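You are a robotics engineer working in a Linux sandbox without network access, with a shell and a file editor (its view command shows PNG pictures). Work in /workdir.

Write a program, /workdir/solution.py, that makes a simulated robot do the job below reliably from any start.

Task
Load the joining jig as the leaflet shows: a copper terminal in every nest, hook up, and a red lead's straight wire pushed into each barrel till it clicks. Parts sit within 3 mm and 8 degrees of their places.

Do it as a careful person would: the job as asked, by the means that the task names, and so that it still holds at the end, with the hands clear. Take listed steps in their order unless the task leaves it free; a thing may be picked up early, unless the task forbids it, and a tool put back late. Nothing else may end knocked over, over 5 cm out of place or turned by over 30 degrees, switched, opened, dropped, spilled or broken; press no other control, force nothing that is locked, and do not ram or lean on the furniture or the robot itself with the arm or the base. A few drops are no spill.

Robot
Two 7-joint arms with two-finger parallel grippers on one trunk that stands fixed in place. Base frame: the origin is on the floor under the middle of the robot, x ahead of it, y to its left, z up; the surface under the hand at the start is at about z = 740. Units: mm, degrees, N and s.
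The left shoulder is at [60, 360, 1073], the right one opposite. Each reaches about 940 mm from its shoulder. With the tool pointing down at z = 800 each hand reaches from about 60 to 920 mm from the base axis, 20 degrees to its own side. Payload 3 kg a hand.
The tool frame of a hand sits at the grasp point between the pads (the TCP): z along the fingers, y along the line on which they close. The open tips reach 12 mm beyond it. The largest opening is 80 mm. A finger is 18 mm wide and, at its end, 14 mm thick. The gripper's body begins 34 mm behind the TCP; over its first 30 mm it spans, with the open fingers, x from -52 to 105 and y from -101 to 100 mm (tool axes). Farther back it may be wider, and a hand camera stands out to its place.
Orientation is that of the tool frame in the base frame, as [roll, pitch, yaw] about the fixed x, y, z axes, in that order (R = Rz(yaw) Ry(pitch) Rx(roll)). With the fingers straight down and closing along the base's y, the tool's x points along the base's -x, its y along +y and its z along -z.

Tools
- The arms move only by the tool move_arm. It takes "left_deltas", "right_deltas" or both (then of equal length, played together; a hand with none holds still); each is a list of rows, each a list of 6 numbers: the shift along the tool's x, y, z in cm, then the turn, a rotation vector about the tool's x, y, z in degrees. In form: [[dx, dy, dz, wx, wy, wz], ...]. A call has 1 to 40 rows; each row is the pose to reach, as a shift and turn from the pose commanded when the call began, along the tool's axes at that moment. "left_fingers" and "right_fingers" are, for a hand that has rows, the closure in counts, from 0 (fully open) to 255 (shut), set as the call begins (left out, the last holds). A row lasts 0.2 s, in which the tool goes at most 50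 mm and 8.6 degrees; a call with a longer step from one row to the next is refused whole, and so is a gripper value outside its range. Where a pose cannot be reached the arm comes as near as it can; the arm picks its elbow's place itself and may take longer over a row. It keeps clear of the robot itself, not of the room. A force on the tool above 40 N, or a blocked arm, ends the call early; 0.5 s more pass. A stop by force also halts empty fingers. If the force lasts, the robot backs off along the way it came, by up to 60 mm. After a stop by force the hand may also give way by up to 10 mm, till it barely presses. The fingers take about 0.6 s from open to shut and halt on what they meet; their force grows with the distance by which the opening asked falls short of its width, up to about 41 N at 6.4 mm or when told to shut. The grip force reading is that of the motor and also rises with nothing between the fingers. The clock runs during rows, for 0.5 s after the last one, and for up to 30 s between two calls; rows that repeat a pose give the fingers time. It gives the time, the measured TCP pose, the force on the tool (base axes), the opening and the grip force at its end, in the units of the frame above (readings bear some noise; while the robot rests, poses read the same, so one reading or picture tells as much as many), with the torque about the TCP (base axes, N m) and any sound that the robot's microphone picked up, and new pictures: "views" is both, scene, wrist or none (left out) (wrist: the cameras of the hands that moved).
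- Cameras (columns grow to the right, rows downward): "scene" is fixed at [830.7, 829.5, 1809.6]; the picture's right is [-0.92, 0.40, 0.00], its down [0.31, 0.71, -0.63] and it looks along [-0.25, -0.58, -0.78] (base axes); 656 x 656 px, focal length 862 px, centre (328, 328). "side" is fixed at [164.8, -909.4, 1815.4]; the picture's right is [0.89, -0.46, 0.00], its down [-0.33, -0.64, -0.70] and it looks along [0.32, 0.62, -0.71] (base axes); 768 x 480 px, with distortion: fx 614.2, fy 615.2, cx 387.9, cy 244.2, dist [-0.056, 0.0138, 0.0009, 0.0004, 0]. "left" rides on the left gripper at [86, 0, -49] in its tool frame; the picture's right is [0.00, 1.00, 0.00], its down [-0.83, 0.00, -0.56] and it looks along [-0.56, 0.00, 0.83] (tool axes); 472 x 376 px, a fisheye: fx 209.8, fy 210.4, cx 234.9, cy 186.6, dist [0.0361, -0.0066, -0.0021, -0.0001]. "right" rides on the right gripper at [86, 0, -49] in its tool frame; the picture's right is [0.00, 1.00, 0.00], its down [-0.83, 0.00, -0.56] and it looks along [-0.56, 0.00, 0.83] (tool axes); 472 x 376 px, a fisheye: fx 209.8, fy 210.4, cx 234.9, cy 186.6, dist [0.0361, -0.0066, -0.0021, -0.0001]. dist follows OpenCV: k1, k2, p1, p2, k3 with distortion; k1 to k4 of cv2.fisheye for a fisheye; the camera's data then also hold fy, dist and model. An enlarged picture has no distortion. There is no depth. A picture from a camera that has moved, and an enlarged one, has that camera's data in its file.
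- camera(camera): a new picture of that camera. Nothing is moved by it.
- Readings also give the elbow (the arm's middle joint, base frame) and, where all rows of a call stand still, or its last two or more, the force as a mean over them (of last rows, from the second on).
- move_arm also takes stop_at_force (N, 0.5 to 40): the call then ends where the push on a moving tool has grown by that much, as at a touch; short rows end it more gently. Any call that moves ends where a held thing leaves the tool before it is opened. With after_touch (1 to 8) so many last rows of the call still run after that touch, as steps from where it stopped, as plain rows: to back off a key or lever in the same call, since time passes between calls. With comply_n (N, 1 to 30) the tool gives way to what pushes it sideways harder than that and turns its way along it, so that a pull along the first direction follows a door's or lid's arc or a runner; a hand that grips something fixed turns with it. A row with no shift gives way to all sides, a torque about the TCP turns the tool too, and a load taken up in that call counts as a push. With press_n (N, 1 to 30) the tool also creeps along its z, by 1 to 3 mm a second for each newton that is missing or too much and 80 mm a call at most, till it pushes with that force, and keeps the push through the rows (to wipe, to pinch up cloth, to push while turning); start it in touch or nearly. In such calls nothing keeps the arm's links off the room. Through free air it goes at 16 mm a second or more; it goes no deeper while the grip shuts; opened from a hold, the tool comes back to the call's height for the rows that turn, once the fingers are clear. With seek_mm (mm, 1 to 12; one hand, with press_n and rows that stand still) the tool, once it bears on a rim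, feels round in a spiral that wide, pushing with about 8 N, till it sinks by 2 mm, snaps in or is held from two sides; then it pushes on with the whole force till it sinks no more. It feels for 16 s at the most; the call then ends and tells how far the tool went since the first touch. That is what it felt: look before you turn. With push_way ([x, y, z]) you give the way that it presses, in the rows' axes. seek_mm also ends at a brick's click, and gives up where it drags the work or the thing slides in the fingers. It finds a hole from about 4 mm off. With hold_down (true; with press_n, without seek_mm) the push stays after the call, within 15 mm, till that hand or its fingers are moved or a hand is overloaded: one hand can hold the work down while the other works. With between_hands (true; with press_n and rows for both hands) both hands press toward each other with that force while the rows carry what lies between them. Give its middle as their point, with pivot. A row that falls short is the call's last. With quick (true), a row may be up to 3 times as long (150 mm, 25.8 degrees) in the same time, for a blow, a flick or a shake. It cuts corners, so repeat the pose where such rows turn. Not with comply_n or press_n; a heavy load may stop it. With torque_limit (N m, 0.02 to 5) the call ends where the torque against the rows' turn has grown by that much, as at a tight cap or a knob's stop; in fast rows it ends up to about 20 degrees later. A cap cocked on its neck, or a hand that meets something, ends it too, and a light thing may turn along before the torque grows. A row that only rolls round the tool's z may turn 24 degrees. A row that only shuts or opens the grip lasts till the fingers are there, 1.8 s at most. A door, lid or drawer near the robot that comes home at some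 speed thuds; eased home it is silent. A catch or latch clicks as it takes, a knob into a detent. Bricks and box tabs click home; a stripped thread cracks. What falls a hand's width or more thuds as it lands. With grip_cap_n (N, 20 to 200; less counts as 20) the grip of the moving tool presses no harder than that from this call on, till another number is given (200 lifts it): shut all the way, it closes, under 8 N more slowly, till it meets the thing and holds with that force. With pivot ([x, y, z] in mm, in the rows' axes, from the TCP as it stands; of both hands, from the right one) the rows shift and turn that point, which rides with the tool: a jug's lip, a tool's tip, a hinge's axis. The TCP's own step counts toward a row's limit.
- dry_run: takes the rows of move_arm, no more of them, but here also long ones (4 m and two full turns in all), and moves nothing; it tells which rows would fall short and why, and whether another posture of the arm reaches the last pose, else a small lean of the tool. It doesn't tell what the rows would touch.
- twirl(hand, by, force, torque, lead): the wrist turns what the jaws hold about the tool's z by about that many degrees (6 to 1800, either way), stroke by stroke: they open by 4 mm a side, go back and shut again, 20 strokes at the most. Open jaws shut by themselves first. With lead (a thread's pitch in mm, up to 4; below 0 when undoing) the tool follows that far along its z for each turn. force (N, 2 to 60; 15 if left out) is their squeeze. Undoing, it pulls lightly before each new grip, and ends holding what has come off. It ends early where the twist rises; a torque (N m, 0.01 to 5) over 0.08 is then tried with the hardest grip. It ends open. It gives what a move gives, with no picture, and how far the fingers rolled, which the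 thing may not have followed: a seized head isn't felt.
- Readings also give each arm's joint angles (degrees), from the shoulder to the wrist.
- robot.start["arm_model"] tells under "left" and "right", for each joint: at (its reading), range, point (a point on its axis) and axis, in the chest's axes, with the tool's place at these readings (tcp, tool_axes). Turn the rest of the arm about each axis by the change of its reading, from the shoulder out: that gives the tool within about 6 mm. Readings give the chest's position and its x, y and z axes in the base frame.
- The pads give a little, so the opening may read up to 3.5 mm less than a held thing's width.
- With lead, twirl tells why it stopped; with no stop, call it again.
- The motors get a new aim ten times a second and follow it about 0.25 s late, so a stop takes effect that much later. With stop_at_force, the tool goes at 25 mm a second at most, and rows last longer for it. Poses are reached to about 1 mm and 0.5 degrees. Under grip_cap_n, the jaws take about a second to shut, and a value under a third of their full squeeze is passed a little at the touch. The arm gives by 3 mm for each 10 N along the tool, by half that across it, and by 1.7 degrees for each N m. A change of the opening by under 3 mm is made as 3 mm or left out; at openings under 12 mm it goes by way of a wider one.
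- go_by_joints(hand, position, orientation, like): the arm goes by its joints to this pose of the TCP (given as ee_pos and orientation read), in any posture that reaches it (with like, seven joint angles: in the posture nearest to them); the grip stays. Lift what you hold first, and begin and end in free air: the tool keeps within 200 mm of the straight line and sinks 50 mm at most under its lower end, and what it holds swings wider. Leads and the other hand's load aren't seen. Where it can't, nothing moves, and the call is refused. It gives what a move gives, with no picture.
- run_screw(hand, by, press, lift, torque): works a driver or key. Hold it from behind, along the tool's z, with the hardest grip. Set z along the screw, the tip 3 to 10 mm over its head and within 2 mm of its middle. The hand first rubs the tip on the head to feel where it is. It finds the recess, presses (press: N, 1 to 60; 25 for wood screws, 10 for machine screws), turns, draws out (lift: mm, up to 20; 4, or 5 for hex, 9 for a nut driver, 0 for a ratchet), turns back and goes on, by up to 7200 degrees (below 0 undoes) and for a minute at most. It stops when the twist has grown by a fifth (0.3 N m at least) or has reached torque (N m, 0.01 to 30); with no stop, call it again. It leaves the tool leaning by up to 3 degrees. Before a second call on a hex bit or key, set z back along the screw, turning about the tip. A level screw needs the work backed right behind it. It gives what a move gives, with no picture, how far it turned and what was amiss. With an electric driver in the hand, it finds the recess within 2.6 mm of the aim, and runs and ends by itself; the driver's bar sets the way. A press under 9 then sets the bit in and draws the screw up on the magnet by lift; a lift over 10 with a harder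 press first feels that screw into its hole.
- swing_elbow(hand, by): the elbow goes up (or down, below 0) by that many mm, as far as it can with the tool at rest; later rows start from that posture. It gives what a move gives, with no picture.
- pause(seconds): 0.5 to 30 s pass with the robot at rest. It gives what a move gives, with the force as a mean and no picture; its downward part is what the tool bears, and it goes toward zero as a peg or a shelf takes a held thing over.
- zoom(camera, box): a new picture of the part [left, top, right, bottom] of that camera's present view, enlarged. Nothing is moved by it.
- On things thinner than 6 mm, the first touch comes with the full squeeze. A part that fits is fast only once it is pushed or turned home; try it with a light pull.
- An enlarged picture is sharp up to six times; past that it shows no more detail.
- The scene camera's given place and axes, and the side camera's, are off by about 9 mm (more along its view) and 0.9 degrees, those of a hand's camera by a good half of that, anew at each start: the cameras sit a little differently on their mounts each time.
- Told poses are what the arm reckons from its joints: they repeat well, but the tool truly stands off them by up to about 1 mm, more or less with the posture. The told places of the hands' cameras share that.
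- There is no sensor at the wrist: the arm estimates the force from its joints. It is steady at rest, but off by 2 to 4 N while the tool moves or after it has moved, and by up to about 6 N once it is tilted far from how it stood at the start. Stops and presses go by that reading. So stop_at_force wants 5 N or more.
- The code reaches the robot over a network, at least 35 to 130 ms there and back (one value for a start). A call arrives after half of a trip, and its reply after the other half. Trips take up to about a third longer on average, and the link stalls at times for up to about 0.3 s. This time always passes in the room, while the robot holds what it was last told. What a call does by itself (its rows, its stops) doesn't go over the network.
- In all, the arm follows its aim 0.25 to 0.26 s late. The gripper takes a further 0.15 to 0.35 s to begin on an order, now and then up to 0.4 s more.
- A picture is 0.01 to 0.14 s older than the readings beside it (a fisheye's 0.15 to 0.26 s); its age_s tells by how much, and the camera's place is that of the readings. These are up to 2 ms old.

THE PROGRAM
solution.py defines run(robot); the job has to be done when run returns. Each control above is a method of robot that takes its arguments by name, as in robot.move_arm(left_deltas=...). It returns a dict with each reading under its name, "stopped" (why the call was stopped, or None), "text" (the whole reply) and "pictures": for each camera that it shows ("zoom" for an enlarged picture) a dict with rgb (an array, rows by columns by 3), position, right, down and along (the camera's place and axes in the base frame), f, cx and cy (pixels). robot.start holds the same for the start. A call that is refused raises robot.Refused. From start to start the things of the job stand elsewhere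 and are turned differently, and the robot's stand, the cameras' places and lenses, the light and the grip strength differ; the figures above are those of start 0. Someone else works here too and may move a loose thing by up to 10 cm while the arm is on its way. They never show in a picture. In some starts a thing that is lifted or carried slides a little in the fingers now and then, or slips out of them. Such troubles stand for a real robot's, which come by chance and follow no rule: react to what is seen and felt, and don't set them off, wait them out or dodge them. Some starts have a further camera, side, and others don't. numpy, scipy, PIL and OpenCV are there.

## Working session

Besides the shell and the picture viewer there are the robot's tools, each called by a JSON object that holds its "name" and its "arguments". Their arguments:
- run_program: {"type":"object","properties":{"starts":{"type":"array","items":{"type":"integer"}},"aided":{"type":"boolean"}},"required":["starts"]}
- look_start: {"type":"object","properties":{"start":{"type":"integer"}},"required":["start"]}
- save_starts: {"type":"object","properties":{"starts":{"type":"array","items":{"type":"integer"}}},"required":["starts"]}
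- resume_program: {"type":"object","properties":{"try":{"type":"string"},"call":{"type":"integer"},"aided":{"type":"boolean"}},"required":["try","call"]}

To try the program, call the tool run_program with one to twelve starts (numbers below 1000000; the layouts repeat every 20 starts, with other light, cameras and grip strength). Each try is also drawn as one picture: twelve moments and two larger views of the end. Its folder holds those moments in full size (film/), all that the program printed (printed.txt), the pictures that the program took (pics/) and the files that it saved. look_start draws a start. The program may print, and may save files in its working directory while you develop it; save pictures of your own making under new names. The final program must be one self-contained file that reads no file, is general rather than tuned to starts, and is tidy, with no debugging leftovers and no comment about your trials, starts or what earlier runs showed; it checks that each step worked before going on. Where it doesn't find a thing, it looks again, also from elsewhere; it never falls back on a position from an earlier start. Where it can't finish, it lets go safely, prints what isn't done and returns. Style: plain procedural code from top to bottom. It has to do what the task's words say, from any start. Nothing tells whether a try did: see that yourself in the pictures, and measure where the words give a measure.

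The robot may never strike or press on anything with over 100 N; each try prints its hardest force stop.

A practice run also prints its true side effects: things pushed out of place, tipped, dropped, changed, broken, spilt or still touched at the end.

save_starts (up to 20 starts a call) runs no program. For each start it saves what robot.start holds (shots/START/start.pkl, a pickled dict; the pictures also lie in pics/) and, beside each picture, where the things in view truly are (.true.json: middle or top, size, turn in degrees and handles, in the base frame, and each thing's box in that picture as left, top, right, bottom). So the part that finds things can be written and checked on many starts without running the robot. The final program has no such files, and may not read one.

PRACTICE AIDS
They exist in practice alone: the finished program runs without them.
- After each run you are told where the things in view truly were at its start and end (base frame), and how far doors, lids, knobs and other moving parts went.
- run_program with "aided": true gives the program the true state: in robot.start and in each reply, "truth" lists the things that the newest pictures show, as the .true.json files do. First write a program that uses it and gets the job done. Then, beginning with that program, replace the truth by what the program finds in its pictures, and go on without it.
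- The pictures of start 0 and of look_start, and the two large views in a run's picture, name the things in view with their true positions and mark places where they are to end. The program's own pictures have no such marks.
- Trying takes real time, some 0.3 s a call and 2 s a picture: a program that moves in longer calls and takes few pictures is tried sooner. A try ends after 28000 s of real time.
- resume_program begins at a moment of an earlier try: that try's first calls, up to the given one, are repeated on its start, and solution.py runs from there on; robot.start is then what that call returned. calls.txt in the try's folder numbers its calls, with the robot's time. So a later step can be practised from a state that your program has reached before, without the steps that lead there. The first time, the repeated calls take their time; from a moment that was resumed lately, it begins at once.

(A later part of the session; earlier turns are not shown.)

```bash
cd /workdir; cat src/40_setup.py src/50_parts.py
```

```text
# ---------------------------------------------------------------- finding the jig and the easel

PLAN_STEP = 2.0


def plan_view(view, height):
    """The picture laid flat on a level plane: 1 where it is not the table's green, -1 where it is, 0 if unseen."""
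    x, y = np.meshgrid(*(corner + np.arange(0, size, PLAN_STEP) for corner, size in zip(MAP_CORNER, MAP_SIZE)),
                       indexing='ij')
    pixels, depths = project(view, np.stack([x, y, np.full(x.shape, height)], axis=-1))
    seen = ~hand_mask(view)
    green = np.median(view.cool[seen & (view.cool > 0.18)])
    foreign = np.clip((0.68 * green - view.cool) / (0.15 * green), -1, 1) * seen
    return cv2.remap(foreign.astype(np.float32), pixels.astype(np.float32), None, cv2.INTER_LINEAR) * (depths > 50)


def find_patch(plan, inner, outer, height, yaws=np.arange(-30, 30.1, 1.5)):
    """The pose at which a rectangle is not green and the rest of a larger one is, and a score up to 1."""
    x, y = np.meshgrid(*2 * [np.arange(-130, 131) * PLAN_STEP], indexing='ij')
    best = (-1.0, None)
    for yaw in yaws:
        ahead, aside = (row[0] * x + row[1] * y for row in pose(yaw=-yaw)[:2])
        inside, around = ((ahead > near) & (ahead < far) & (abs(aside) < half) for near, far, half in (inner, outer))
        around &= ~inside
        kernel = (inside / inside.sum() - around / around.sum()) / 2
        score = cv2.filter2D(plan, -1, kernel.astype(np.float32), borderType=cv2.BORDER_CONSTANT)
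        cell = np.unravel_index(score.argmax(), score.shape)
        if score[cell] > best[0]:
            best = (score[cell], pose(*(MAP_CORNER + PLAN_STEP * np.array(cell)), height, yaw))
    return best


def find_plate(S, view, **options):
    depth, half = PLATE_HALF
    return find_patch(plan_view(view, S.table + PLATE_THICKNESS), (-depth, depth, half), (-depth - 20, depth + 20, half + 20),
                      S.table + PLATE_THICKNESS, **options)


def find_jig(S, view):
    """The fit of the jig in a picture of the whole table, or None."""
    score, jig = find_plate(S, view)
    found = fit_jig(S, view, jig, (0, 0, 0), (10, 10, 8, 3, 0.05, 0.5),
                    (PLATE_BY_COLOUR, (10, 7, 5, 3)), (JIG_BY_COLOUR, (3, 3, 2, 2)))
    dev_log('find_jig', round(score, 2), numbers(found.pose).round(1), round(found.support, 2))  #DEV
    return found if score > 0.55 and found.support > 0.3 else None


def find_easel(S, view):
    """The pose of the middle of the leaflet's lower edge, or None."""
    plan = plan_view(view, S.table)
    plan[:int((S.jig[0, 3] + PLATE_HALF[0] + 25 - MAP_CORNER[0]) / PLAN_STEP)] = 0
    score, easel = find_patch(plan, (0, 16, EASEL_HALF_WIDTH), (-14, 16, EASEL_HALF_WIDTH + 45), S.table)
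    dev_log('find_easel', round(score, 2), numbers(easel).round(1))  #DEV
    return easel if score > 0.6 else None


# ---------------------------------------------------------------- calibrating a hand's camera on the jig

def solve_mount(S, hand, sightings, touch=None):
    """Find how the camera truly sits on the hand, and where the jig is as this arm reckons."""
    jitter = np.diag(np.square([0.3, 0.3, 0.4, 0.08, 0.1, 0.1]))
    whiteners = [inv(np.linalg.cholesky(sighting.covariance + jitter)) for sighting in sightings]

    def misfit(values):
        mount, jig = pose(*values[:6]), pose(*values[6:])
        errors = [values[:6] / (6, 6, 6, 0.6, 0.6, 0.6), values[10:] / 0.06,
                  [(values[8] - TABLE_HEIGHT - PLATE_THICKNESS) / 4]]
        for sighting, whitener in zip(sightings, whiteners):
            seen, spot = sighting.view.told @ mount @ sighting.seen, pose(*sighting.spot)
            errors.append(whitener @ numbers(inv(seen @ spot) @ jig @ spot))
        if touch is not None:
            errors.append([apply(inv(jig), touch)[2] / 0.1])
        return np.concatenate(errors)

    values = least_squares(misfit, np.r_[numbers(S.mount[hand]), numbers(S.jig)], loss='soft_l1', f_scale=1.5).x
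    S.mount[hand], S.jig = pose(*values[:6]), pose(*values[6:])
    S.table = S.jig[2, 3] - PLATE_THICKNESS
    for sighting in sightings:
        sighting.view.eye = sighting.view.told @ S.mount[hand]
    dev_log('mount', hand, values.round(2), 'misfit', np.abs(misfit(values)[9:]).max().round(1)); DEV.misfit = misfit(values)  #DEV


def sight_jig(S, view, spot, starts):
    """The best fit of the jig in a near view, from any of the start poses, as a sighting for solve_mount."""
    stages = [(PLATE_BY_COLOUR, (6, 4, 3, 2)), (JIG_BY_COLOUR, (2.5, 1.5, 1)), (JIG_BY_EDGES, (0.6, 0.5, 0.4))]
    fits = [fit_jig(S, view, start, spot, (8, 8, 8, 1.5, 1.5, 1.5), *stages[skipped:])
            for start in starts for skipped in (0, 1)]
    found = max(fits, key=lambda found: found.support)
    dev_log('sight', (numbers(inv(S.jig @ pose(*spot)) @ found.pose @ pose(*spot))).round(2), [round(float(f.support), 2) for f in fits])  #DEV
    return SimpleNamespace(view=view, spot=spot, seen=inv(view.eye) @ found.pose, covariance=found.covariance,
                           support=found.support)


def touch_plate(S, hand, spot):
    """Set the shut fingertips lightly on the jig's plate and give the point that they touch."""
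    top = levelled(S.jig @ pose(*spot, TIP))
    travel(S, hand, raised(top, 25), opening=1)
    move(S, hand, [raised(top, 8)], step=8, stop_at_force=10)
    idle = force(S, hand)[2]
    for height in np.arange(6, -9, -2.0):
        move(S, hand, [raised(top, height)])
        if told(S, hand)[2, 3] - S.aim[hand][2, 3] > 1 and force(S, hand)[2] - idle > 2.5:
            point = apply(told(S, hand), (0, 0, -TIP))
            move(S, hand, [raised(top, 25)])
            return point
    move(S, hand, [raised(top, 25)])
    raise Trouble("the jig's plate was not felt where it was seen")


def overview(S, hand, wanted):
    """Look over the whole table, from further places if need be, till wanted(view) finds something."""
    for x, y, yaw in ((450, 30, 0), (400, 160, -12), (400, -100, 12), (520, 60, 0)):
        travel(S, hand, pose(x, y * SIDE[hand], S.table + 360, yaw * SIDE[hand], -12), opening=80)
        view = look_wide(S, hand)
        found = wanted(S, view)
        if found is not None:
            return view, found
    return None, None


def calibrate(S, hand):
    """Sight the jig from afar and from several sides nearby, and feel its height."""
    far_view, found = overview(S, hand, find_jig)
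    if found is None:
        raise Trouble('the jig was not found')
    S.jig = found.pose
    far = SimpleNamespace(view=far_view, spot=(0, 0, 0), seen=inv(far_view.eye) @ found.pose,
                          covariance=np.diag(np.square([2, 1, 2, 0.3, 3, 1])))
    solve_mount(S, hand, [far])
    S.heights = fixed_heights(S)
    side, near = SIDE[hand], []
    for y, yaw, distance, pitch in ((150, 0, 210, 0), (150, 60, 170, 0), (40, -70, 170, 0), (120, 0, 200, -20),
                                    (140, 0, 135, 0)):
        spot = (0, y * side, 0)
        goal = viewpoint(S, hand, apply(S.jig, spot), yaw * side, distance, pitch)
        if spare_reach(S, hand, goal) > 5:
            travel(S, hand, goal)
            view = look_at(S, hand, apply(S.jig, spot), 0.5 * distance)
            near.append(sight_jig(S, view, spot, [S.jig, find_plate(S, view, yaws=[numbers(S.jig)[3]])[1]]))
            solve_mount(S, hand, [far] + [sighting for sighting in near if sighting.support > 0.6])
    touch = touch_plate(S, hand, (-33, 187 * side))
    solve_mount(S, hand, [far] + [sighting for sighting in near if sighting.support > 0.6], touch)
    near = [sight_jig(S, sighting.view, sighting.spot, [S.jig]) for sighting in near]
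    least = max(0.5, max((sighting.support for sighting in near), default=0) - 0.2)
    near = [sighting for sighting in near if sighting.support > least]
    if len(near) < 3:
        raise Trouble(f"the {hand} hand's camera could not be calibrated on the jig")
    solve_mount(S, hand, [far] + near, touch)
    S.jig_for[hand] = S.jig
    if S.easel is None:
        S.easel = find_easel(S, far_view)
    if S.easel is None:
        S.easel = overview(S, hand, find_easel)[1]
    S.heights = fixed_heights(S)


def begin(robot):
    """What the program knows and keeps track of."""
    S = SimpleNamespace(robot=robot, reply=robot.start, aim={}, lens={}, bracket={}, mount={}, shoulder={},
                        unreached={hand: [] for hand in HANDS}, missed=[], working=None, held=None, clicked=False,
                        table=TABLE_HEIGHT, jig=None, jig_for={}, easel=None, loose=[], unknown=[], lost=0,
                        last_seen=None, troubled=False, loaded={kind.name: set() for kind in KINDS}, joined=set())
    for hand in HANDS:
        S.aim[hand] = told(S, hand)
        S.lens[hand] = robot.start['pictures'][hand]
        S.bracket[hand] = inv(S.aim[hand]) @ camera_pose(S.lens[hand])
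        S.mount[hand] = pose()
        S.shoulder[hand] = np.add(robot.start['chest position'], robot.start['arm_model'][hand]['point'][0])
    S.heights = fixed_heights(S)
    return S


# ---------------------------------------------------------------- finding the parts

def over_jig(S, points, margin=0.0):
    local = apply(inv(S.jig), points)
    return bool(np.any((abs(local[..., 0]) < PLATE_HALF[0] + margin) & (abs(local[..., 1]) < PLATE_HALF[1] + margin)))


def on_jig(S, kind, T):
    return over_jig(S, corners(kind, T)) and T[2, 3] > S.table + 9


def obstructions(S, view, without=None):
    """The mask of all that may hide a part, or be taken for one."""
    others = [(part.kind, part.pose) for part in S.loose if part is not without]
    mask = hand_mask(view) | parts_mask(view, held_parts(S, view) + seated_parts(S) + others, 1.5)
    if S.easel is not None:
        mask |= silhouette(view, EASEL, S.easel)
    return mask


def guesses(view, kind, hidden, spot, floor):
    """For each way of lying, the two poses near the spot whose silhouettes best match the part's colour."""
    pixel = project(view, spot)[0]
    shrink = 1.5 / pixels_per_mm(view, spot)
    small = SimpleNamespace(eye=view.eye, f=view.f * shrink, size=(90, 90), centre=(view.centre - pixel) * shrink + 45)
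    evidence = np.where(view.warm, 1, -np.clip(0.4 + 3 * view.cool, 0.4, 1)).astype(np.float32) * ~hidden
    patch = cv2.warpAffine(evidence, np.c_[shrink * np.eye(2), 75 - shrink * pixel], (150, 150))
    found = []
    for pitch, roll in kind.rests:
        lying = resting(kind, pose(*spot, 0, pitch, roll), floor)
        matches = []
        for yaw in range(0, 180 if kind.wires else 360, 9):
            T = pose(*lying[:3, 3], yaw, pitch, roll)
            scores = cv2.matchTemplate(patch, silhouette(small, kind.body, T).astype(np.float32), cv2.TM_CCORR)
            _, score, _, offset = cv2.minMaxLoc(scores)
            T[:3, 3] = on_plane(view, project(view, T[:3, 3])[0] + (np.array(offset) - 30) / shrink, T[2, 3])
            matches.append((score, T))
        matches.sort(key=lambda match: -match[0])
        found.append(matches[0])
        found += [match for match in matches if difference(match[1], matches[0][1])[1] > 40][:1]
    top = max(score for score, _ in found)
    return [T for score, T in found if score > 0.7 * top > 0]


def overlap(sights, kind, T):
    """How well the part's silhouette and its colour coincide, from 0 to 1.

    Faces that glare or mirror the ground lose their colour; they count in part if they differ from the ground.
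    """
    both = either = 0
    for view, hidden in sights:
        shown = silhouette(view, kind.body, T)
        near = grown(shown, 4 * pixels_per_mm(view, T[:3, 3])) & ~hidden
        if (near & ~shown).any():
            pale = view.cool < np.median(view.cool[near & ~shown]) - 0.1
            both += np.where(view.warm, 1, 0.7 * pale)[shown & near].sum()
            either += ((shown | view.warm) & near).sum()
    return both / max(either, 1)


def kind_by_colour(view, mask):
    """Whether the most strongly coloured pixels in the mask are copper or red; None if there are none."""
    mask = mask & view.warm
    if mask.sum() < 10:
        return None
    red, green, blue = view.rgb[mask & (view.cool <= np.median(view.cool[mask]))].mean(axis=0) + 1
    return TERMINAL if math.log(green / blue) > 0.335 * math.log(red / blue) else LEAD


def wire_evidence(sights, T):
    """How much speaks for a lead's wires being where this pose has them."""
    total = 0.0
    for view, hidden in sights:
        _, pixels, normals = outline(view, WIRE_GLINT, T, hidden)
        if len(pixels):
            scale = pixels_per_mm(view, T[:3, 3])
            inner, outer = (cv2.remap(view.dull, (pixels + side * scale * normals)[None].astype(np.float32), None,
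                                      cv2.INTER_LINEAR) for side in (-1.3, 1.3))
            total += (np.clip((outer - inner) / 0.2, -0.5, 1) - 0.3).sum() / scale
    return total


def with_wires(sights, T):
    """Of the poses that a sleeve's outline leaves open, the one that puts its wire and tail right."""
    sights = [(view, hidden | grown(silhouette(view, LEAD.body, T), 2)) for view, hidden in sights]
    options = [T @ pose(yaw=flip, roll=roll) for flip in (0, 180) for roll in range(-220, 41, 10)]
    return max(options, key=lambda option: wire_evidence(sights, option) + 2 * (abs(numbers(option)[5]) < 5))


def refine(S, sights, kind, T, layers=None):
    """Fit a part that lies on the table or, with more freedom, on the jig."""
    roll = 10 if kind.wires and layers is None else 0.5
    slack = (5, 5, 4, 15, 12, 25) if on_jig(S, kind, T) else (5, 5, 0.15, 15, 0.3, roll)
    return fit(sights, layers or layers_of(kind), T, levelled(T), slack, (3, 2, 1.5, 1, 0.7, 0.5))


def recognise(S, views, spot):
    """The part that the pictures show at the spot, or None."""
    sights = [(view, obstructions(S, view)) for view in views]
    floors = {S.table} | ({S.jig[2, 3] + 3} if over_jig(S, spot, 25) else set())
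    best = (0.55, None, None)
    for kind, floor, (view, hidden) in product(KINDS, floors, sights):
        middle = on_plane(views[0], project(views[0], spot)[0], floor + 6)
        if not over_jig(S, middle, -3 if floor == S.table else 8) == (floor > S.table):
            continue
        for guess in guesses(view, kind, hidden, middle, floor):
            T = refine(S, sights, kind, guess, layers_of(kind)[:1]).pose
            score = overlap(sights, kind, T) + 0.03 * (abs(numbers(T)[5]) < 20)
            score -= 0.2 * (kind_by_colour(view, silhouette(view, kind.body, T)) is not kind)
            if score > best[0]:
                best = (score, kind, T)
    score, kind, T = best
    if kind is None:
        return None
    found = refine(S, sights, kind, with_wires(sights, T) if kind.wires else T)
    dev_log('recognise', kind.name, numbers(found.pose).round(1), round(score, 2), round(found.support, 2))  #DEV
    return SimpleNamespace(kind=kind, pose=found.pose, relays=0, gauged=kind is TERMINAL)


def in_picture(view, points):
    pixels, depths = project(view, points)
    return depths.min() > 8 and ((pixels > 0) & (pixels < view.size[::-1])).all()


def is_gone(view, hidden, kind, T):
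    """Whether the picture shows the place of a part, without the part."""
    shown = silhouette(view, kind.body, T)
    visible = shown & ~hidden
    return (in_picture(view, apply(T, np.vstack(kind.body))) and visible.sum() > 0.7 * shown.sum()
            and (visible & grown(view.warm, 1)).sum() < 0.3 * visible.sum())


def strangers(S, view):
    """Forget the loose parts that are gone from the picture, and give the spots that show unlisted ones."""
    hidden = hand_mask(view) | parts_mask(view, held_parts(S, view), 3)
    if S.easel is not None:
        hidden |= grown(silhouette(view, EASEL, S.easel), 3)
    for part in [part for part in S.loose if is_gone(view, hidden, part.kind, part.pose)]:
        dev_log('gone', part.kind.name, numbers(part.pose).round(1))  #DEV
        forget(S, part)
    listed = parts_mask(view, seated_parts(S) + [(part.kind, part.pose) for part in S.loose], 3)
    count, labels, stats, middles = cv2.connectedComponentsWithStats((view.warm & ~hidden & ~listed).astype(np.uint8))
    spots = []
    for k in range(1, count):
        spot = on_plane(view, middles[k], S.table + 6)
        scale = pixels_per_mm(view, spot)
        if stats[k, 4] < 90 * scale ** 2 or stats[k, 2:4].max() > 130 * scale or norm(spot[:2]) > 1150:
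            continue
        ring = grown(labels == k, 12 * scale) & ~view.warm & ~hidden
        on_ground = over_jig(S, spot, 15) or (view.cool[ring] > 0.15).sum() > 0.6 * ring.sum()
        if on_ground and all(norm(spot - other) > 20 for other in S.unknown):
            spots.append(spot)
    return spots


def forget(S, part):
    S.loose = [other for other in S.loose if other is not part]
    S.last_seen = part.pose[:3, 3]


def viewpoints(S, hand, spot, yaws, distances, pitches=(0, -15, -28)):
    """For each yaw, a free pose within reach that shows the spot, if there is one."""
    heights, points = np.maximum(height_map(S), S.table + PART_HEIGHT), hand_points(80)
    for yaw in yaws:
        for distance, pitch in product(distances, pitches):
            T = viewpoint(S, hand, spot, yaw, distance, pitch)
            if spare_reach(S, hand, T) > 10 and clearance(heights, points, T) > 12:
                yield T
                break


def examine(S, hand, spot):
    """Look closely at a spot from two sides and list the part that lies there."""
    yaws = [yaw * SIDE[hand] for yaw in (-55, 15, -100, 55)]
    views = []
    for T in list(viewpoints(S, hand, spot, yaws, (190, 250, 330)))[:2]:
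        travel(S, hand, T, opening=80)
        views.append(look_at(S, hand, spot, 55))
        blobs = [other for other in strangers(S, views[0]) if norm(other - spot) < 35]
        spot = min(blobs, key=lambda other: norm(other - spot), default=spot)
        if not blobs:
            return
    part = recognise(S, views, spot) if views else None
    if part is None:
        dev_log('unknown', spot.round(1))  #DEV
        S.unknown.append(spot)
    elif not adopt(S, part):
        S.loose.append(part)


def gauge(S, part):
    """Measure a lead's roll from low behind its tail; from above, the glint on the wire misleads."""
    for hand in sorted(HANDS, key=lambda hand: hand != S.working):
        T = next(viewpoints(S, hand, part.pose[:3, 3], [numbers(part.pose)[3]], [150], (-30, -24)), None)
        if T is not None:
            travel(S, hand, T, opening=60)
            view = look_at(S, hand, apply(part.pose, (-10, 0, 0)), 40)
            found = refine(S, [(view, obstructions(S, view, part))], LEAD, part.pose)
            dev_log('gauge', numbers(found.pose).round(1), round(found.support, 2))  #DEV
            if found.support > 0.6:
                part.pose, part.gauged = found.pose @ pose(roll=-GLINT_ROLL), True
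            return


def adopt(S, part):
    """List a part as loaded if it sits in a station; a lead only if it has clicked in there."""
    for station in S.joined if part.kind is LEAD else range(len(STATIONS)):
        if is_near(part.pose, seat(S.jig, part.kind, station), 2.3, 7.5):
            S.loaded[part.kind.name].add(station)
            return True
    return False


def missing(S):
    """How many of the parts that the job needs are neither in the jig nor known to lie somewhere."""
    return sum(max(len(STATIONS) - len(S.loaded[kind.name]) - sum(part.kind is kind for part in S.loose), 0)
               for kind in KINDS)


def scan(S, hand, closely):
    """List the parts in the hand camera's wide view. Upright ones need no close look, unless it is asked for."""
    wide = look_wide(S, hand)
    doubtful = []
    for spot in strangers(S, wide):
        if any(norm(part.pose[:3, 3] - spot) < 12 for part in S.loose):
            continue
        part = None if closely else recognise(S, [look_at(S, hand, spot, 55)], spot)
        if part is not None and is_upright(S, part):
            part.pose, part.gauged = with_roll(part.pose, 0), True
            S.loose.append(part)
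        else:
            doubtful.append(spot)
    for spot in doubtful:
        examine(S, hand, spot)
    for spot in strangers(S, wide):
        examine(S, hand, spot)


def is_upright(S, part, tolerance=20):
    return abs(numbers(part.pose)[5]) < tolerance and not on_jig(S, part.kind, part.pose)


def survey(S, closely):
    """Look over the table, beginning where a part was last seen, till no part is missing."""
    S.unknown = []
    places = [(570, -290), (780, -270), (570, 290), (780, 270), (570, 0), (780, 0),
              (570, 520), (800, 520), (570, -520), (800, -520), (930, 330), (930, -330)]
    if S.last_seen is not None:
        places = sorted(places + [tuple(S.last_seen[:2])], key=lambda place: math.dist(place, S.last_seen[:2]))
    for yaw, (x, y) in product((0, -50), places):
        if missing(S) <= S.lost:
            break
        for hand in sorted(HANDS, key=lambda hand: -y * SIDE[hand] - 100 * (hand == S.working)):
            spot = np.array([max(x, 470), y, S.table])
            T = next(viewpoints(S, hand, spot, [yaw * SIDE[hand]], (330, 400)), None)
            if T is not None:
                travel(S, hand, T, opening=80)
                scan(S, hand, closely)
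                break
    S.lost, S.last_seen = missing(S), None
    dev_log('surveyed', len(S.loose), 'loose, lost', S.lost)  #DEV
```

```bash
cd /workdir; cat src/60_plan.py src/dev.py
```

```text
# ---------------------------------------------------------------- planning grasps and moves

# A hold is the point of a part that comes between the pads, how far the fingertips reach past it,
# and how high their lowest corner stays above the part's underside.
SEATING_HOLD = {'terminal': ((9.6, 0, 4.5), 2.5, 6.3), 'lead': ((0, 0, 0), 2.5, 3.9)}
CROSS_HOLDS = {'terminal': [((10.1, 0, 2), 3, 2.3), ((-12, 0, 0), 2.3, 2.3)],
               'lead': [((0, 0, 0), 3, 2.3), ((-8, 0, 0), 3, 2.3)]}
END_HOLD = {'terminal': ((0, 0, 1), 3.5, 2.3), 'lead': ((3.8, 0, 0), 3.5, 2.3)}
LENGTH = {'terminal': 40.8, 'lead': 59.5}
ROLL_TOLERANCE = 5.5
HOVER = 30.0


def grasp_of(kind, hold, turn=0, pitch=0, roll=0, gap=6.0):
    """A way of taking a part: the hand turned from its heading, leaning, and open by a gap on each side."""
    endwise = abs(turn) == 90
    askew = 0 if endwise else abs(wrapped(2 * turn)) / 2
    span = LENGTH[kind.name] if endwise else 12.5 / math.cos(math.radians(askew)) + 18 * math.tan(math.radians(askew))
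    effort = 0.4 * askew + 0.15 * abs(pitch) + 0.6 * abs(roll) + (6 - gap) + 3 * (abs(turn) > 90) + 14 * endwise
    return SimpleNamespace(point=hold[0], depth=hold[1], low=hold[2], turn=turn, pitch=pitch, roll=roll,
                           endwise=endwise, opening=span + 2 * gap, effort=effort)


def seating_grasps(kind):
    return [grasp_of(kind, SEATING_HOLD[kind.name], 0, pitch, 0, gap) for pitch, gap in product((0, -10), (6, 3))]


def relay_grasps(kind):
    ways = list(product(CROSS_HOLDS[kind.name], (0, 180, 18, -18, 162, -162, 35, -35, 145, -145)))
    ways += product([END_HOLD[kind.name]], (90, -90))
    return [grasp_of(kind, hold, turn, pitch, roll, gap)
            for (hold, turn), pitch, roll, gap in product(ways, (0, -10, -17, -22, 12, 24, 36), (0, 7, -7), (6, 3))]


def grasp_pose(kind, T, grasp):
    """The pose of the hand for this grasp of a part that lies at T."""
    hand = pose(*apply(T, grasp.point), numbers(T)[3] + grasp.turn, grasp.pitch, grasp.roll)
    hand = hand @ pose(np.interp(grasp.pitch, (-25, -10, 10, 25), (4.5, 0, 0, -4.5)), 0, TIP - grasp.depth)
    tips = apply(hand, block((-9, 9), (-grasp.opening / 2 - 14, grasp.opening / 2 + 14), [-TIP]))
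    underside = apply(T, np.vstack(kind.body))[:, 2].min()
    return raised(hand, max(underside + grasp.low - tips[:, 2].min(), 0))


def bites(kind, T, grasp, hand):
    """Whether the pads reach far enough past the hold to keep the part."""
    return apply(inv(hand) @ T, grasp.point)[2] > -TIP + 0.7


def in_hand(T, grasp, hand):
    """The part's pose in the hand once the pads have squared and centred it."""
    values = numbers(inv(hand) @ T @ pose(*grasp.point))
    values[1], values[3] = 0, 90 * round(values[3] / 90)
    return pose(*values) @ inv(pose(*grasp.point))


def is_free(S, hand, T, opening, heights, spare=3.0):
    return (min(spare_reach(S, hand, T), spare_reach(S, hand, raised(T, HOVER))) > spare
            and clearance(heights, hand_points(opening), T) > 0.4)


def take_pose(S, hand, part, grasp, heights):
    """Where the hand can take the part with this grasp, a little higher if the jig is in the way; or None."""
    lowest = grasp_pose(part.kind, part.pose, grasp)
    for lift in (0, 1, 2, 3, 4) if on_jig(S, part.kind, part.pose) else (0,):
        T = raised(lowest, lift)
        if bites(part.kind, part.pose, grasp, T) and is_free(S, hand, T, grasp.opening, heights):
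            return T
    return None


def roll_of(kind, T):
    """The roll that has to be undone; a lead's tail can only come round over the top."""
    return wrapped(numbers(T)[5], -90 if kind is LEAD else 0)


def is_ready(S, part):
    """Whether the part lies on the table as it has to lie in the jig."""
    return (part.gauged or part.relays > 2) and is_upright(S, part, ROLL_TOLERANCE)


def misses(S, T, angle=181):
    """How many grasps near this pose have come to nothing."""
    return sum(is_near(T, other, 30, angle) for other in S.missed)


def bad_record(S, part, T):
    return 8 * part.relays + 6 * misses(S, T) + 12 * misses(S, T, 15)


def can_seat(S, hand, kind, station, held, heights):
    T = seat(S.jig_for[hand], kind, station) @ inv(held)
    return is_free(S, hand, T, 21, heights) and is_free(S, hand, T @ pose(-19 * (kind is LEAD)), 13, heights)


def fingers_fit(kind, held):
    """Whether the fingertips stay over a station's walls or rails, and short of its end, with the part so held."""
    x, _, z = apply(kind.seat @ inv(held), block((-9, 9), (-8.5, 8.5), (-TIP, 4 - TIP))).T
    wall, end = (6.5, 46.2) if kind is TERMINAL else (3.0, 0.0)
    return z.min() > wall - 0.3 and x.max() < end


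def seating_hands(S, kind, station):
    """The hands that can put a part of this kind into the station."""
    heights, lying = height_map(S, fittings=False), pose()
    grips = [in_hand(lying, grasp, grasp_pose(kind, lying, grasp)) for grasp in seating_grasps(kind)]
    return [hand for hand in HANDS if any(can_seat(S, hand, kind, station, held, heights) for held in grips)]


def plan_seating(S, kind, station, hands):
    """The best way of taking a part straight to the station, or None."""
    options = []
    for part in [part for part in S.loose if part.kind is kind and is_ready(S, part)]:
        heights = height_map(S, part)
        bare = height_map(S, part, fittings=False)
        for hand, grasp in product(hands, seating_grasps(kind)):
            T = take_pose(S, hand, part, grasp, heights)
            if (T is not None and misses(S, T, 15) < 3
                    and can_seat(S, hand, kind, station, in_hand(part.pose, grasp, T), bare)):
                # Parts that only this hand can reach go first.
                cost = (grasp.effort + bad_record(S, part, T) + 2 * (hand != S.working)
                        - 0.01 * norm(part.pose[:3, 3] - S.shoulder[OTHER[hand]]))
                options.append((cost, SimpleNamespace(hand=hand, part=part, grasp=grasp, station=station)))
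    return min(options, key=lambda option: option[0])[1] if options else None


def levelling(kind, held):
    """The pitch and roll at which the hand sets its part down most nearly upright, and the roll that is left."""
    yaw, pitch, roll = *numbers(held)[3:5], roll_of(kind, held)
    cos, sin = math.cos(math.radians(yaw)), math.sin(math.radians(yaw))
    lean = np.clip(-sin * roll - cos * pitch, -21, 38)
    tilt = np.clip(sin * pitch - cos * roll, -7, 7) * (abs(sin) > 0.7 or abs(roll) < 25)
    return lean, tilt, roll + cos * tilt + sin * lean


def find_spot(S, hand, held, receivers, y, heights):
    """The pose of the hand that sets its part down on the clear table before the jig, near y; or None."""
    spots = sorted(product((-125, -165, -205), range(-280, 281, 20)), key=lambda spot: abs(spot[1] - y) - spot[0])
    taken = [part.pose[:3, 3] for part in S.loose if part is not held.source] + S.unknown
    kind, next_grasp = held.kind, seating_grasps(held.kind)[0]
    fingertips = block((-9, 9), (-held.opening / 2 - 14, held.opening / 2 + 14), [-TIP])
    for heading in (0, 30, -30, 60, -60, 100, -100):
        T = pose(0, 0, 0, 0, *levelling(kind, held.pose)[:2])
        T = pose(yaw=numbers(S.jig)[3] + heading - numbers(T @ held.pose)[3]) @ T
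        height = S.table + max(-corners(kind, T @ held.pose)[:, 2].min(), 1.0 - apply(T, fingertips)[:, 2].min())
        for spot in spots:
            place = apply(S.jig, (*spot, 0))
            goal = pose(*(place - (T @ held.pose)[:3, 3])[:2], height) @ T
            next_pose = grasp_pose(kind, resting(kind, levelled(goal @ held.pose), S.table), next_grasp)
            if (all(norm((other - place)[:2]) > 70 for other in taken)
                    and is_free(S, hand, goal, held.opening, heights, 15)
                    and any(is_free(S, other, next_pose, 25, heights, 15) for other in receivers)):
                return goal
    return None


def holding(part, grasp, hand):
    """What the hand holds once it has shut at this pose."""
    return SimpleNamespace(kind=part.kind, source=part, pose=in_hand(part.pose, grasp, hand), opening=grasp.opening)


def plan_relay(S, parts, receivers, y):
    """The best way of bringing one of the parts to a clear spot, upright or more nearly so; or None."""
    options = []
    for part in parts:
        for grasp in relay_grasps(part.kind):
            T = pose(*part.pose[:3, 3], numbers(part.pose)[3] + grasp.turn, grasp.pitch, grasp.roll)
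            _, tilt, left = levelling(part.kind, in_hand(part.pose, grasp, T))
            cost = grasp.effort + bad_record(S, part, T) + (25 + 0.6 * abs(left)) * (abs(left) > 3) + 0.2 * abs(tilt)
            options += [(cost + 2 * (hand != S.working), hand, part, grasp) for hand in HANDS]
    maps = {id(part): height_map(S, part) for part in parts}
    for _, hand, part, grasp in sorted(options, key=lambda option: option[0]):
        T = take_pose(S, hand, part, grasp, maps[id(part)])
        if T is not None and find_spot(S, hand, holding(part, grasp, T), receivers, y, maps[id(part)]) is not None:
            return SimpleNamespace(hand=hand, part=part, grasp=grasp, station=None, receivers=receivers, y=y)
    return None


def plan_step(S, kind, station):
    """What to do next for the station: clear the jig, seat a part, or bring one within reach."""
    strays = [part for part in S.loose if on_jig(S, part.kind, part.pose) and misses(S, part.pose) < 6]
    plan = strays and plan_relay(S, strays, HANDS, apply(inv(S.jig), strays[0].pose[:3, 3])[1])
    if plan:
        return plan
    hands = seating_hands(S, kind, station)
    parts = [part for part in S.loose if part.kind is kind]
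    return hands and (plan_seating(S, kind, station, hands) or plan_relay(S, parts, hands, STATIONS[station]))


# ---- development aids
import pickle as _pickle, time as _time, copy as _copy
np.set_printoptions(suppress=True, linewidth=200)
DEV = SimpleNamespace(file=None, pics=[], n=0, calls=0, t0=_time.time(), fits=[], S=None)
def dev_log(*a, loud=False):
    if DEV.file is None: DEV.file = open('log.txt', 'w')
    print(*a, file=DEV.file, flush=True)
    if loud: print(*a)
class DevStop(Exception): pass
DEV.troubles, DEV.max_troubles, DEV.max_calls = 0, 10, 1100
def dev_trouble(S, *a):
    DEV.troubles += 1
    dev_log('TROUBLE', *a, f'(call {DEV.calls})', loud=True)
    if DEV.troubles >= DEV.max_troubles: raise DevStop
def dev_move(S, hand, batch, options):
    if DEV.calls > DEV.max_calls: raise DevStop
    DEV.calls += 1; DEV.S = S
    r = S.reply; e = numbers(inv(batch[-1]) @ told(S, hand))
    dev_log(f"  #{DEV.calls} t={r['clock']:.0f} {hand[0]} n={len(batch)} to", numbers(batch[-1]).round(1), 'err', e.round(1), 'F', r[hand + '_ft_force'], 'w', r[hand + '_width'], r[hand + '_grip_force'], 'J', np.round(r[hand + '_joint angles']).astype(int),
            {k: v for k, v in options.items()} or '', 'STOP' if r['stopped'] else '', *[l[:170] for l in r['text'].split('\n') if not l.startswith(('left_', 'right_', 'chest', 'clock', 'left joints allow', 'right joints allow')) and l.strip()])
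def dev_picture(S, hand, picture, truth):
    DEV.calls += 1; DEV.n += 1
    st = {k: v for k, v in vars(S).items() if k not in ('robot', 'lens', 'heights', 'reply', 'loose', 'held')}
    st['reply'] = {k: v for k, v in S.reply.items() if k not in ('pictures', 'arm_model', 'truth')}
    strip = lambda p: {k: (v.name if k == 'kind' else v) for k, v in vars(p).items() if k != 'source'}
    st['loose'] = [strip(p) for p in S.loose]; st['held'] = strip(S.held) if S.held else None
    DEV.pics.append(_copy.deepcopy(dict(n=DEV.n, call=DEV.calls, hand=hand, state=st, picture={k: v for k, v in picture.items() if k != 'rgb'})))
    DEV.pics[-1]['fits'] = []; DEV.pics[-1]['truth'] = truth
    dev_log(f'  #{DEV.calls} picture {DEV.n}')
def dev_fit(sights, layers, T, support):
    if DEV.pics:
        view, hidden = sights[-1]
        DEV.pics[-1]['fits'].append((np.vstack([outline(view, l[0], T, hidden)[1] for l in layers]).astype('f2'), support))
def dev_dump():
    _pickle.dump(DEV.pics, open('pics.pkl', 'wb'))
    dev_log('real time', round(_time.time() - DEV.t0), 'cpu', round(_time.process_time()), 'calls', DEV.calls, 'pictures', DEV.n, 'clock', DEV.S and DEV.S.reply['clock'], loud=True)
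```

```bash
cd /workdir; cat src/70_job.py; cat dev/ed.py dev/build.py dev/ev.py
```

```text
# ---------------------------------------------------------------- taking and setting down

RELEASE_OPENING = 21.0
WALL_RUN = 3.5
LEAD_RUN = 18.0
ATTEMPTS = 14


def sweep(S, hand, view):
    """Examine whatever the picture shows that was not known. True if there was anything."""
    spots = [spot for spot in strangers(S, view) if in_picture(view, spot + block((-8, 8), (-8, 8), [0]))]
    for spot in spots:
        examine(S, hand, spot)
    return bool(spots)


def sight_part(S, hand, part):
    """From above the grasp, measure the part anew. False if things are not as they were."""
    view = look_at(S, hand, part.pose[:3, 3], 50)
    if sweep(S, hand, view) or not any(other is part for other in S.loose):
        return False
    sights = [(view, obstructions(S, view, part))]
    found = refine(S, sights, part.kind, part.pose)
    match = overlap(sights, part.kind, found.pose)
    dev_log('sight_part', part.kind.name, found.shift.round(2), 'roll', numbers(found.pose)[5].round(1), round(found.support, 2), round(match, 2))  #DEV
    if found.support < 0.6 or match < 0.65:
        forget(S, part)
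        return False
    roll = numbers(part.pose)[5]
    if part.kind is LEAD and abs(wrapped(numbers(found.pose)[5] - roll)) < 14:
        part.pose = with_roll(found.pose, roll)
    else:
        part.pose, part.gauged = found.pose, part.kind is TERMINAL
    return True


def take(S, plan):
    """Pick the planned part up. False if the plan has to be made anew."""
    hand, part, grasp = plan.hand, plan.part, plan.grasp
    goal = take_pose(S, hand, part, grasp, height_map(S, part))
    S.missed.append(goal)
    planned_roll = roll_of(part.kind, part.pose)
    travel(S, hand, raised(goal, HOVER), opening=grasp.opening)
    if not sight_part(S, hand, part):
        return False
    goal = take_pose(S, hand, part, grasp, height_map(S, part))
    if goal is None or (abs(roll_of(part.kind, part.pose) - planned_roll) > 4 if plan.station is None
                        else not is_ready(S, part)):
        return False
    move(S, hand, [raised(goal, 17)])
    height = lower(S, hand, goal, 9, step=6)
    if 0.7 < height < 2:
        height = lower(S, hand, raised(goal, 0.3 - height), 9) + 0.3 - height
    forget(S, part)
    if height > 2:
        raise Trouble(f'the fingers met something beside a {part.kind.name}')
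    move(S, hand, [], opening=0)
    if abs(width(S, hand) - (LENGTH[part.kind.name] if grasp.endwise else 12.0)) > 4.5:
        raise Trouble(f'the fingers did not close on a {part.kind.name}')
    S.missed.pop()
    S.held = holding(part, grasp, told(S, hand))
    S.held.width = width(S, hand)
    if part.kind is LEAD:
        withdraw(S, hand, part.pose)
    return True


def withdraw(S, hand, T):
    """If the wire of the lead that was taken at T is in a barrel, draw it out before the lead is lifted."""
    x, y, _ = apply(inv(S.jig) @ T, (33.3, 0, 0))
    for station in S.loaded[TERMINAL.name]:
        if abs(y - STATIONS[station]) < 4 and 2 < x < 21 and abs(numbers(inv(S.jig) @ T)[3]) < 15:
            S.joined.discard(station)
            move(S, hand, [along(S.aim[hand], S.jig[:3, 0], -x - 8)], step=3)


def measure_held(S, view):
    """Measure how the part lies in the fingers. False if it cannot be made out."""
    kind, hand = S.held.kind, view.grip
    sights = [(view, silhouette(view, hand_shape(view.opening), hand) | parts_mask(view, seated_parts(S), 1))]
    start, pads = hand @ S.held.pose, hand @ pose(z=3 - TIP)
    reaches = (3, 2, 1.5, 1, 0.7, 0.5)
    found = fit(sights, layers_of(kind), start, pads, (2, 0.5, 1, 0.7, 12, 1), reaches)
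    if found.support < 0.75:
        fits = [fit(sights, layers_of(kind), start, pads, (8, 0.5, 3, 0.7, 30, 1), reaches, np.array([x, 0, 0, 0, pitch, 0.0]))
                for x, pitch in product((-6, 0, 6), (-40, -20, 0, 20, 40))]
        found = max(fits + [found], key=lambda found: found.support)
    dev_log('held', kind.name, found.shift.round(2), round(found.support, 2))  #DEV
    if found.support < 0.45:
        return False
    if norm(found.shift[:3]) < 4 and abs(found.shift[4]) < 3.5:
        # A small shift is taken to lie across the line of sight, as the picture says little about depth.
        found = fit(sights, layers_of(kind), start, pads @ pose(pitch=34), (0.15, 0.3, 3, 0.2, 0.15, 0.3), reaches)
        dev_log('held tight', kind.name, found.shift.round(2), round(found.support, 2))  #DEV
    S.held.pose = inv(hand) @ found.pose
    return True


def let_go(S, hand, opening):
    held, S.held = S.held, None
    S.last_seen = (told(S, hand) @ held.pose)[:3, 3]
    move(S, hand, [], opening=opening)
    move(S, hand, [raised(S.aim[hand], HOVER)], step=12)


def set_down(S, hand, receivers, y):
    """Lay the held part on a clear spot of the table, and list it there."""
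    held = S.held
    for rest in range(5, -1, -1):
        goal = find_spot(S, hand, held, receivers, y, height_map(S))
        if goal is None:
            goal = find_spot(S, hand, held, HANDS, y, height_map(S))
        if goal is None:
            S.unknown = []
            raise Trouble(f'no clear spot was found for a {held.kind.name}')
        before = held.pose
        spot = (goal @ before)[:3, 3]
        travel(S, hand, raised(goal, HOVER + 8))
        view = look_at(S, hand, spot + (0, 0, 15), 55)
        seen = measure_held(S, view)
        blocked = [other for other in strangers(S, view) if norm(other - spot) < 55 and seen and rest]
        S.unknown += blocked
        if not blocked and is_near(held.pose, before, 3, 3):
            break
    move(S, hand, [raised(goal, 6 if seen else 25)])
    lower(S, hand, raised(goal, -5), 6, step=2.5)
    lying = told(S, hand) @ held.pose
    let_go(S, hand, held.opening)
    part = SimpleNamespace(kind=held.kind, pose=resting(held.kind, levelled(lying), S.table),
                           relays=held.source.relays + 1, gauged=held.kind is TERMINAL or is_ready(S, held.source))
    if abs(numbers(lying)[5]) > 12 or not seen:
        examine(S, hand, lying[:3, 3])
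    else:
        S.loose.append(part)
        sight_part(S, hand, part)


# ---------------------------------------------------------------- loading a station

def arrive(S, hand, station, back):
    """Bring the held part over its station and measure both. Gives the hand's pose that seats it, and the jig's."""
    kind, jig = S.held.kind, S.jig_for[hand]
    hover = raised(seat(jig, kind, station) @ pose(-back) @ inv(S.held.pose), 17)
    before = along(hover, jig[:3, 0], -95 - apply(inv(jig), hover[:3, 3])[0])
    travel(S, hand, hover, via=[] if norm(S.aim[hand][:3, 3] - hover[:3, 3]) < 40 else [before])
    view = look_at(S, hand, apply(jig, (-5 - back / 2, STATIONS[station], 5)), 58)
    seen = measure_held(S, view)
    if not seen or not fingers_fit(kind, S.held.pose) or abs(numbers(view.grip @ S.held.pose)[4]) > 12:
        raise Trouble(f'the {kind.name} has moved in the fingers')
    if any(abs(apply(inv(jig), spot)[1] - STATIONS[station]) < 45 and over_jig(S, spot) for spot in strangers(S, view)):
        raise Trouble(f'something lies in the way at station {station + 1}')
    jig = local_jig(S, view, station)
    return seat(jig, kind, station) @ inv(S.held.pose), jig


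def local_jig(S, view, station):
    """The jig's pose as the arm reckons it in its present posture."""
    found = fit_jig(S, view, S.jig_for[view.hand], (0, STATIONS[station], 0), (1, 1, 0.5, 0.3, 0.1, 0.1),
                    (JIG_BY_COLOUR, (2, 1.5, 1.2)), (JIG_BY_EDGES, (0.7, 0.5, 0.4)))
    dev_log('local_jig', station, found.shift.round(2), round(found.support, 2))  #DEV
    if found.support < 0.45:
        raise Trouble(f'station {station + 1} could not be made out')
    return found.pose


def sits_right(S, view, jig, kind, station, distance, angle):
    """Whether the picture shows a part of this kind in the station, within a distance and an angle of its seat."""
    place = seat(jig, kind, station)
    others = [(other, seat(jig, other, k)) for other in KINDS for k in S.loaded[other.name]
              if other is not kind or k != station]
    sights = [(view, hand_mask(view) | parts_mask(view, others, 0.5))]
    found = fit(sights, layers_of(kind), place, place, (3, 1.5, 0.5, 5, 4, 6), (2.5, 1.5, 1, 0.7, 0.5))
    match = overlap(sights, kind, found.pose)
    dev_log('sits', kind.name, station, found.shift.round(2), round(found.support, 2), round(match, 2))  #DEV
    return found.support > 0.5 and match > 0.6 and is_near(found.pose, place, distance, angle)


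def confirm(S, hand, kind, station):
    """Look at a part that has just been let go, and list it as loaded."""
    S.loaded[kind.name].add(station)
    view = look_at(S, hand, seat(S.jig_for[hand], kind, station)[:3, 3], 55)
    if not sits_right(S, view, local_jig(S, view, station), kind, station, 1.5, 7.5 if kind is LEAD else 4):
        raise Trouble(f'the {kind.name} does not sit right in station {station + 1}')


def bed_down(S, hand, goal):
    """Lower the held part from over the goal till it lies on the jig. Gives the pose in which it barely bears."""
    move(S, hand, [raised(goal, 8)], step=10)
    height = lower(S, hand, raised(goal, -2), 8) - 2
    dev_log('bed_down', round(height, 2))  #DEV
    return raised(goal, height) if height < 5.5 else None


def place_terminal(S, hand, station):
    """Lower the terminal short of its place, slide its hook up to the nest's end wall, and let it down there."""
    for _ in range(3):
        home, jig = arrive(S, hand, station, 0)
        way = jig[:3, 0]
        start = bed_down(S, hand, along(home, way, -WALL_RUN))
        if start is not None:
            start = raised(start, 0.5)
            move(S, hand, [start, along(start, way, 2 * WALL_RUN)], step=1.5, stop_at_force=9)
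            run = (told(S, hand) - start)[:3, 3] @ way
            S.aim[hand] = along(start, way, run)
            drop = 3.5 - lower(S, hand, raised(along(start, way, run - 0.3), -3.5), 6, step=1.5)
            dev_log('wall at', round(run - WALL_RUN, 2), 'drop', round(drop, 2))  #DEV
            if (told(S, hand) - home)[2, 3] < 4.5:
                let_go(S, hand, RELEASE_OPENING)
                return confirm(S, hand, TERMINAL, station)
        dev_log('RETRY terminal', station, loud=True)  #DEV
    raise Trouble(f'the terminal did not go down into nest {station + 1}')


def push_home(S, hand, home, way):
    """Push in small steps past the pose at which the lead is home, till it clicks. Ends with the push eased."""
    idle = force(S, hand) @ way
    for beyond in np.arange(0, 17, 1.5):
        if S.clicked:
            break
        move(S, hand, [along(home, way, beyond)], step=1.5)
        advance = (told(S, hand) - home)[:3, 3] @ way
        dev_log('push', beyond, round(advance, 2), round(idle - force(S, hand) @ way, 1), S.clicked)  #DEV
        if advance > 5 or idle - force(S, hand) @ way > 31:
            break
    ahead = (S.aim[hand] - told(S, hand))[:3, 3] @ way
    move(S, hand, [along(S.aim[hand], way, 0.3 - ahead)], step=3)


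def insert_lead(S, hand, station):
    """Lay the lead between the rails, slide its wire into the barrel and push till it clicks."""
    for _ in range(3):
        home, jig = arrive(S, hand, station, LEAD_RUN)
        way = jig[:3, 0]
        start = bed_down(S, hand, along(home, way, -LEAD_RUN))
        S.clicked = False
        if start is not None:
            home = raised(along(start, way, LEAD_RUN), -0.3)
            if move(S, hand, [raised(start, -0.3), along(home, way, -4)], step=3, stop_at_force=14):
                push_home(S, hand, home, way)
            if S.clicked:
                S.joined.add(station)
                let_go(S, hand, RELEASE_OPENING)
                return confirm(S, hand, LEAD, station)
            move(S, hand, [start], step=5, stop_at_force=25)
        dev_log('RETRY lead', station, loud=True)  #DEV
    raise Trouble(f'the lead did not click into barrel {station + 1}')


def inspect(S, stations):
    """Look at the stations from the side, and strike out the parts that do not sit right."""
    for station in stations:
        kinds = [kind for kind in KINDS if station in S.loaded[kind.name]]
        for hand in sorted(HANDS, key=lambda hand: hand != S.working) if kinds else ():
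            spot = apply(S.jig_for[hand], (0, STATIONS[station], 5))
            T = next(viewpoints(S, hand, spot, [-20 * SIDE[hand]], [170]), None)
            if T is not None:
                travel(S, hand, T, opening=80)
                view = look_at(S, hand, spot, 62)
                jig = local_jig(S, view, station)
                for kind in kinds:
                    if not sits_right(S, view, jig, kind, station, 2.4, 8):
                        S.loaded[kind.name].remove(station)
                        S.last_seen = spot
                break


def recover(S):
    """After a step that failed: empty the hand, and see again what is where on the jig."""
    hand = S.working
    if hand is not None and S.aim[hand][2, 3] < S.table + 70:
        if S.held is None:
            move(S, hand, [], opening=max(width(S, hand) + 9, RELEASE_OPENING))
        move(S, hand, [raised(S.aim[hand], HOVER)], step=12)
    place = S.aim[hand][:3, 3] if S.held else S.last_seen
    y = apply(inv(S.jig), place)[1] if place is not None else 0
    if S.held:
        set_down(S, hand, HANDS, y)
    if place is not None and over_jig(S, place, 60):
        inspect(S, [k for k, other in enumerate(STATIONS) if abs(other - y) < 70])
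    S.troubled = False


def load(S, kind, station):
    """Get one part into one station, by as many steps as it takes."""
    for _ in range(ATTEMPTS):
        try:
            if S.troubled:
                recover(S)
            if missing(S) > S.lost:
                survey(S, closely=True)
            if station in S.loaded[kind.name] or (kind is LEAD and station not in S.loaded[TERMINAL.name]):
                return
            for part in S.loose:
                if part.kind is kind and not part.gauged and is_upright(S, part, 50):
                    gauge(S, part)
            plan = plan_step(S, kind, station)
            if not plan:
                return
            dev_log('PLAN', kind.name, station, plan.hand, numbers(plan.part.pose).round(0), 'direct' if plan.station is not None else 'relay', {k: v for k, v in vars(plan.grasp).items() if k in ('point', 'turn', 'pitch', 'roll', 'opening')})  #DEV
            if not take(S, plan):
                continue
            if plan.station is None:
                set_down(S, plan.hand, plan.receivers, plan.y)
            elif kind is TERMINAL:
                place_terminal(S, plan.hand, station)
            else:
                insert_lead(S, plan.hand, station)
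        except Trouble as trouble:
            dev_trouble(S, kind.name, station, trouble)  #DEV
            S.troubled = True


def run(robot):
    S = begin(robot)
    try:
        park(S, 'right')
        for hand in HANDS:
            calibrate(S, hand)
        survey(S, closely=False)
        others = range(1, len(STATIONS))
        order = [(TERMINAL, 0), (LEAD, 0), *product([TERMINAL], others), *product([LEAD], others)]
        for _ in range(3):
            for kind, station in order:
                load(S, kind, station)
            if S.troubled:
                recover(S)
            inspect(S, reversed(range(len(STATIONS))))
            if all(station in S.loaded[kind.name] for kind, station in order):
                break
        park(S, S.working)
    except Trouble as trouble:
        print(f'Stopped: {trouble}.')
    for kind in KINDS:
        empty = [station + 1 for station in range(len(STATIONS)) if station not in S.loaded[kind.name]]
        print(f'Not done: no {kind.name} seated in stations {empty}.' if empty else f'Every {kind.name} is seated.')
def sub(path, old, new):
    s = open(path).read()
    assert s.count(old) == 1, (path, old[:60], s.count(old))
    open(path, 'w').write(s.replace(old, new))
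def between(path, a, b, new):
    s = open(path).read(); i = s.index(a); j = s.index(b, i) if b else len(s)
    open(path, 'w').write(s[:i] + new + s[j:])
import sys, glob, re
# build.py [final] [extra.py]
final = 'final' in sys.argv
extra = [a for a in sys.argv[1:] if a.endswith('.py')]
src = ''.join(open(f).read() for f in sorted(glob.glob('/workdir/src/[0-9]*.py')))
if final:
    src = ''.join(l for l in src.splitlines(True) if '#DEV' not in l).rstrip() + '\n'
else:
    src += open('/workdir/src/dev.py').read()
    for e in extra: src += '\n' + open(e).read()
    src += '''
_run = run
def run(robot):
    try: _run(robot)
    except DevStop: print('DEV STOP')
    finally: dev_dump()
'''
open('/workdir/solution.py', 'w').write(src)
compile(src, 'solution.py', 'exec'); print(len(src.splitlines()), 'lines')
import sys, glob, re
# ev.py RUN [before] [after] [pattern]: event lines round each trouble
run = sys.argv[1]; b = int(sys.argv[2]) if len(sys.argv) > 2 else 6; a = int(sys.argv[3]) if len(sys.argv) > 3 else 0
pat = sys.argv[4] if len(sys.argv) > 4 else 'TROUBLE|RETRY'
r, _, s = run.partition('_')
for f in sorted(glob.glob(f'/workdir/runs/{int(r):03d}_start{s or "*"}/log.txt')):
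    L = []; p = ''
    for l in open(f):
        m = re.match(r'  #\d+ picture (\d+)', l)
        if m: p = m.group(1)
        elif not l.startswith('  #'): L.append(f'{p:>4} ' + re.sub(r"[{}']|point|opening.*", '', re.sub(r' +', ' ', l.rstrip()))[:130])
    keep = sorted({j for i, l in enumerate(L) if re.search(pat, l) for j in range(max(0, i - b), min(len(L), i + a + 1))})
    print('=====', f.split('/')[-2]); last = None
    for j in keep:
        if last is not None and j != last + 1: print('   --')
        print(L[j]); last = j
```

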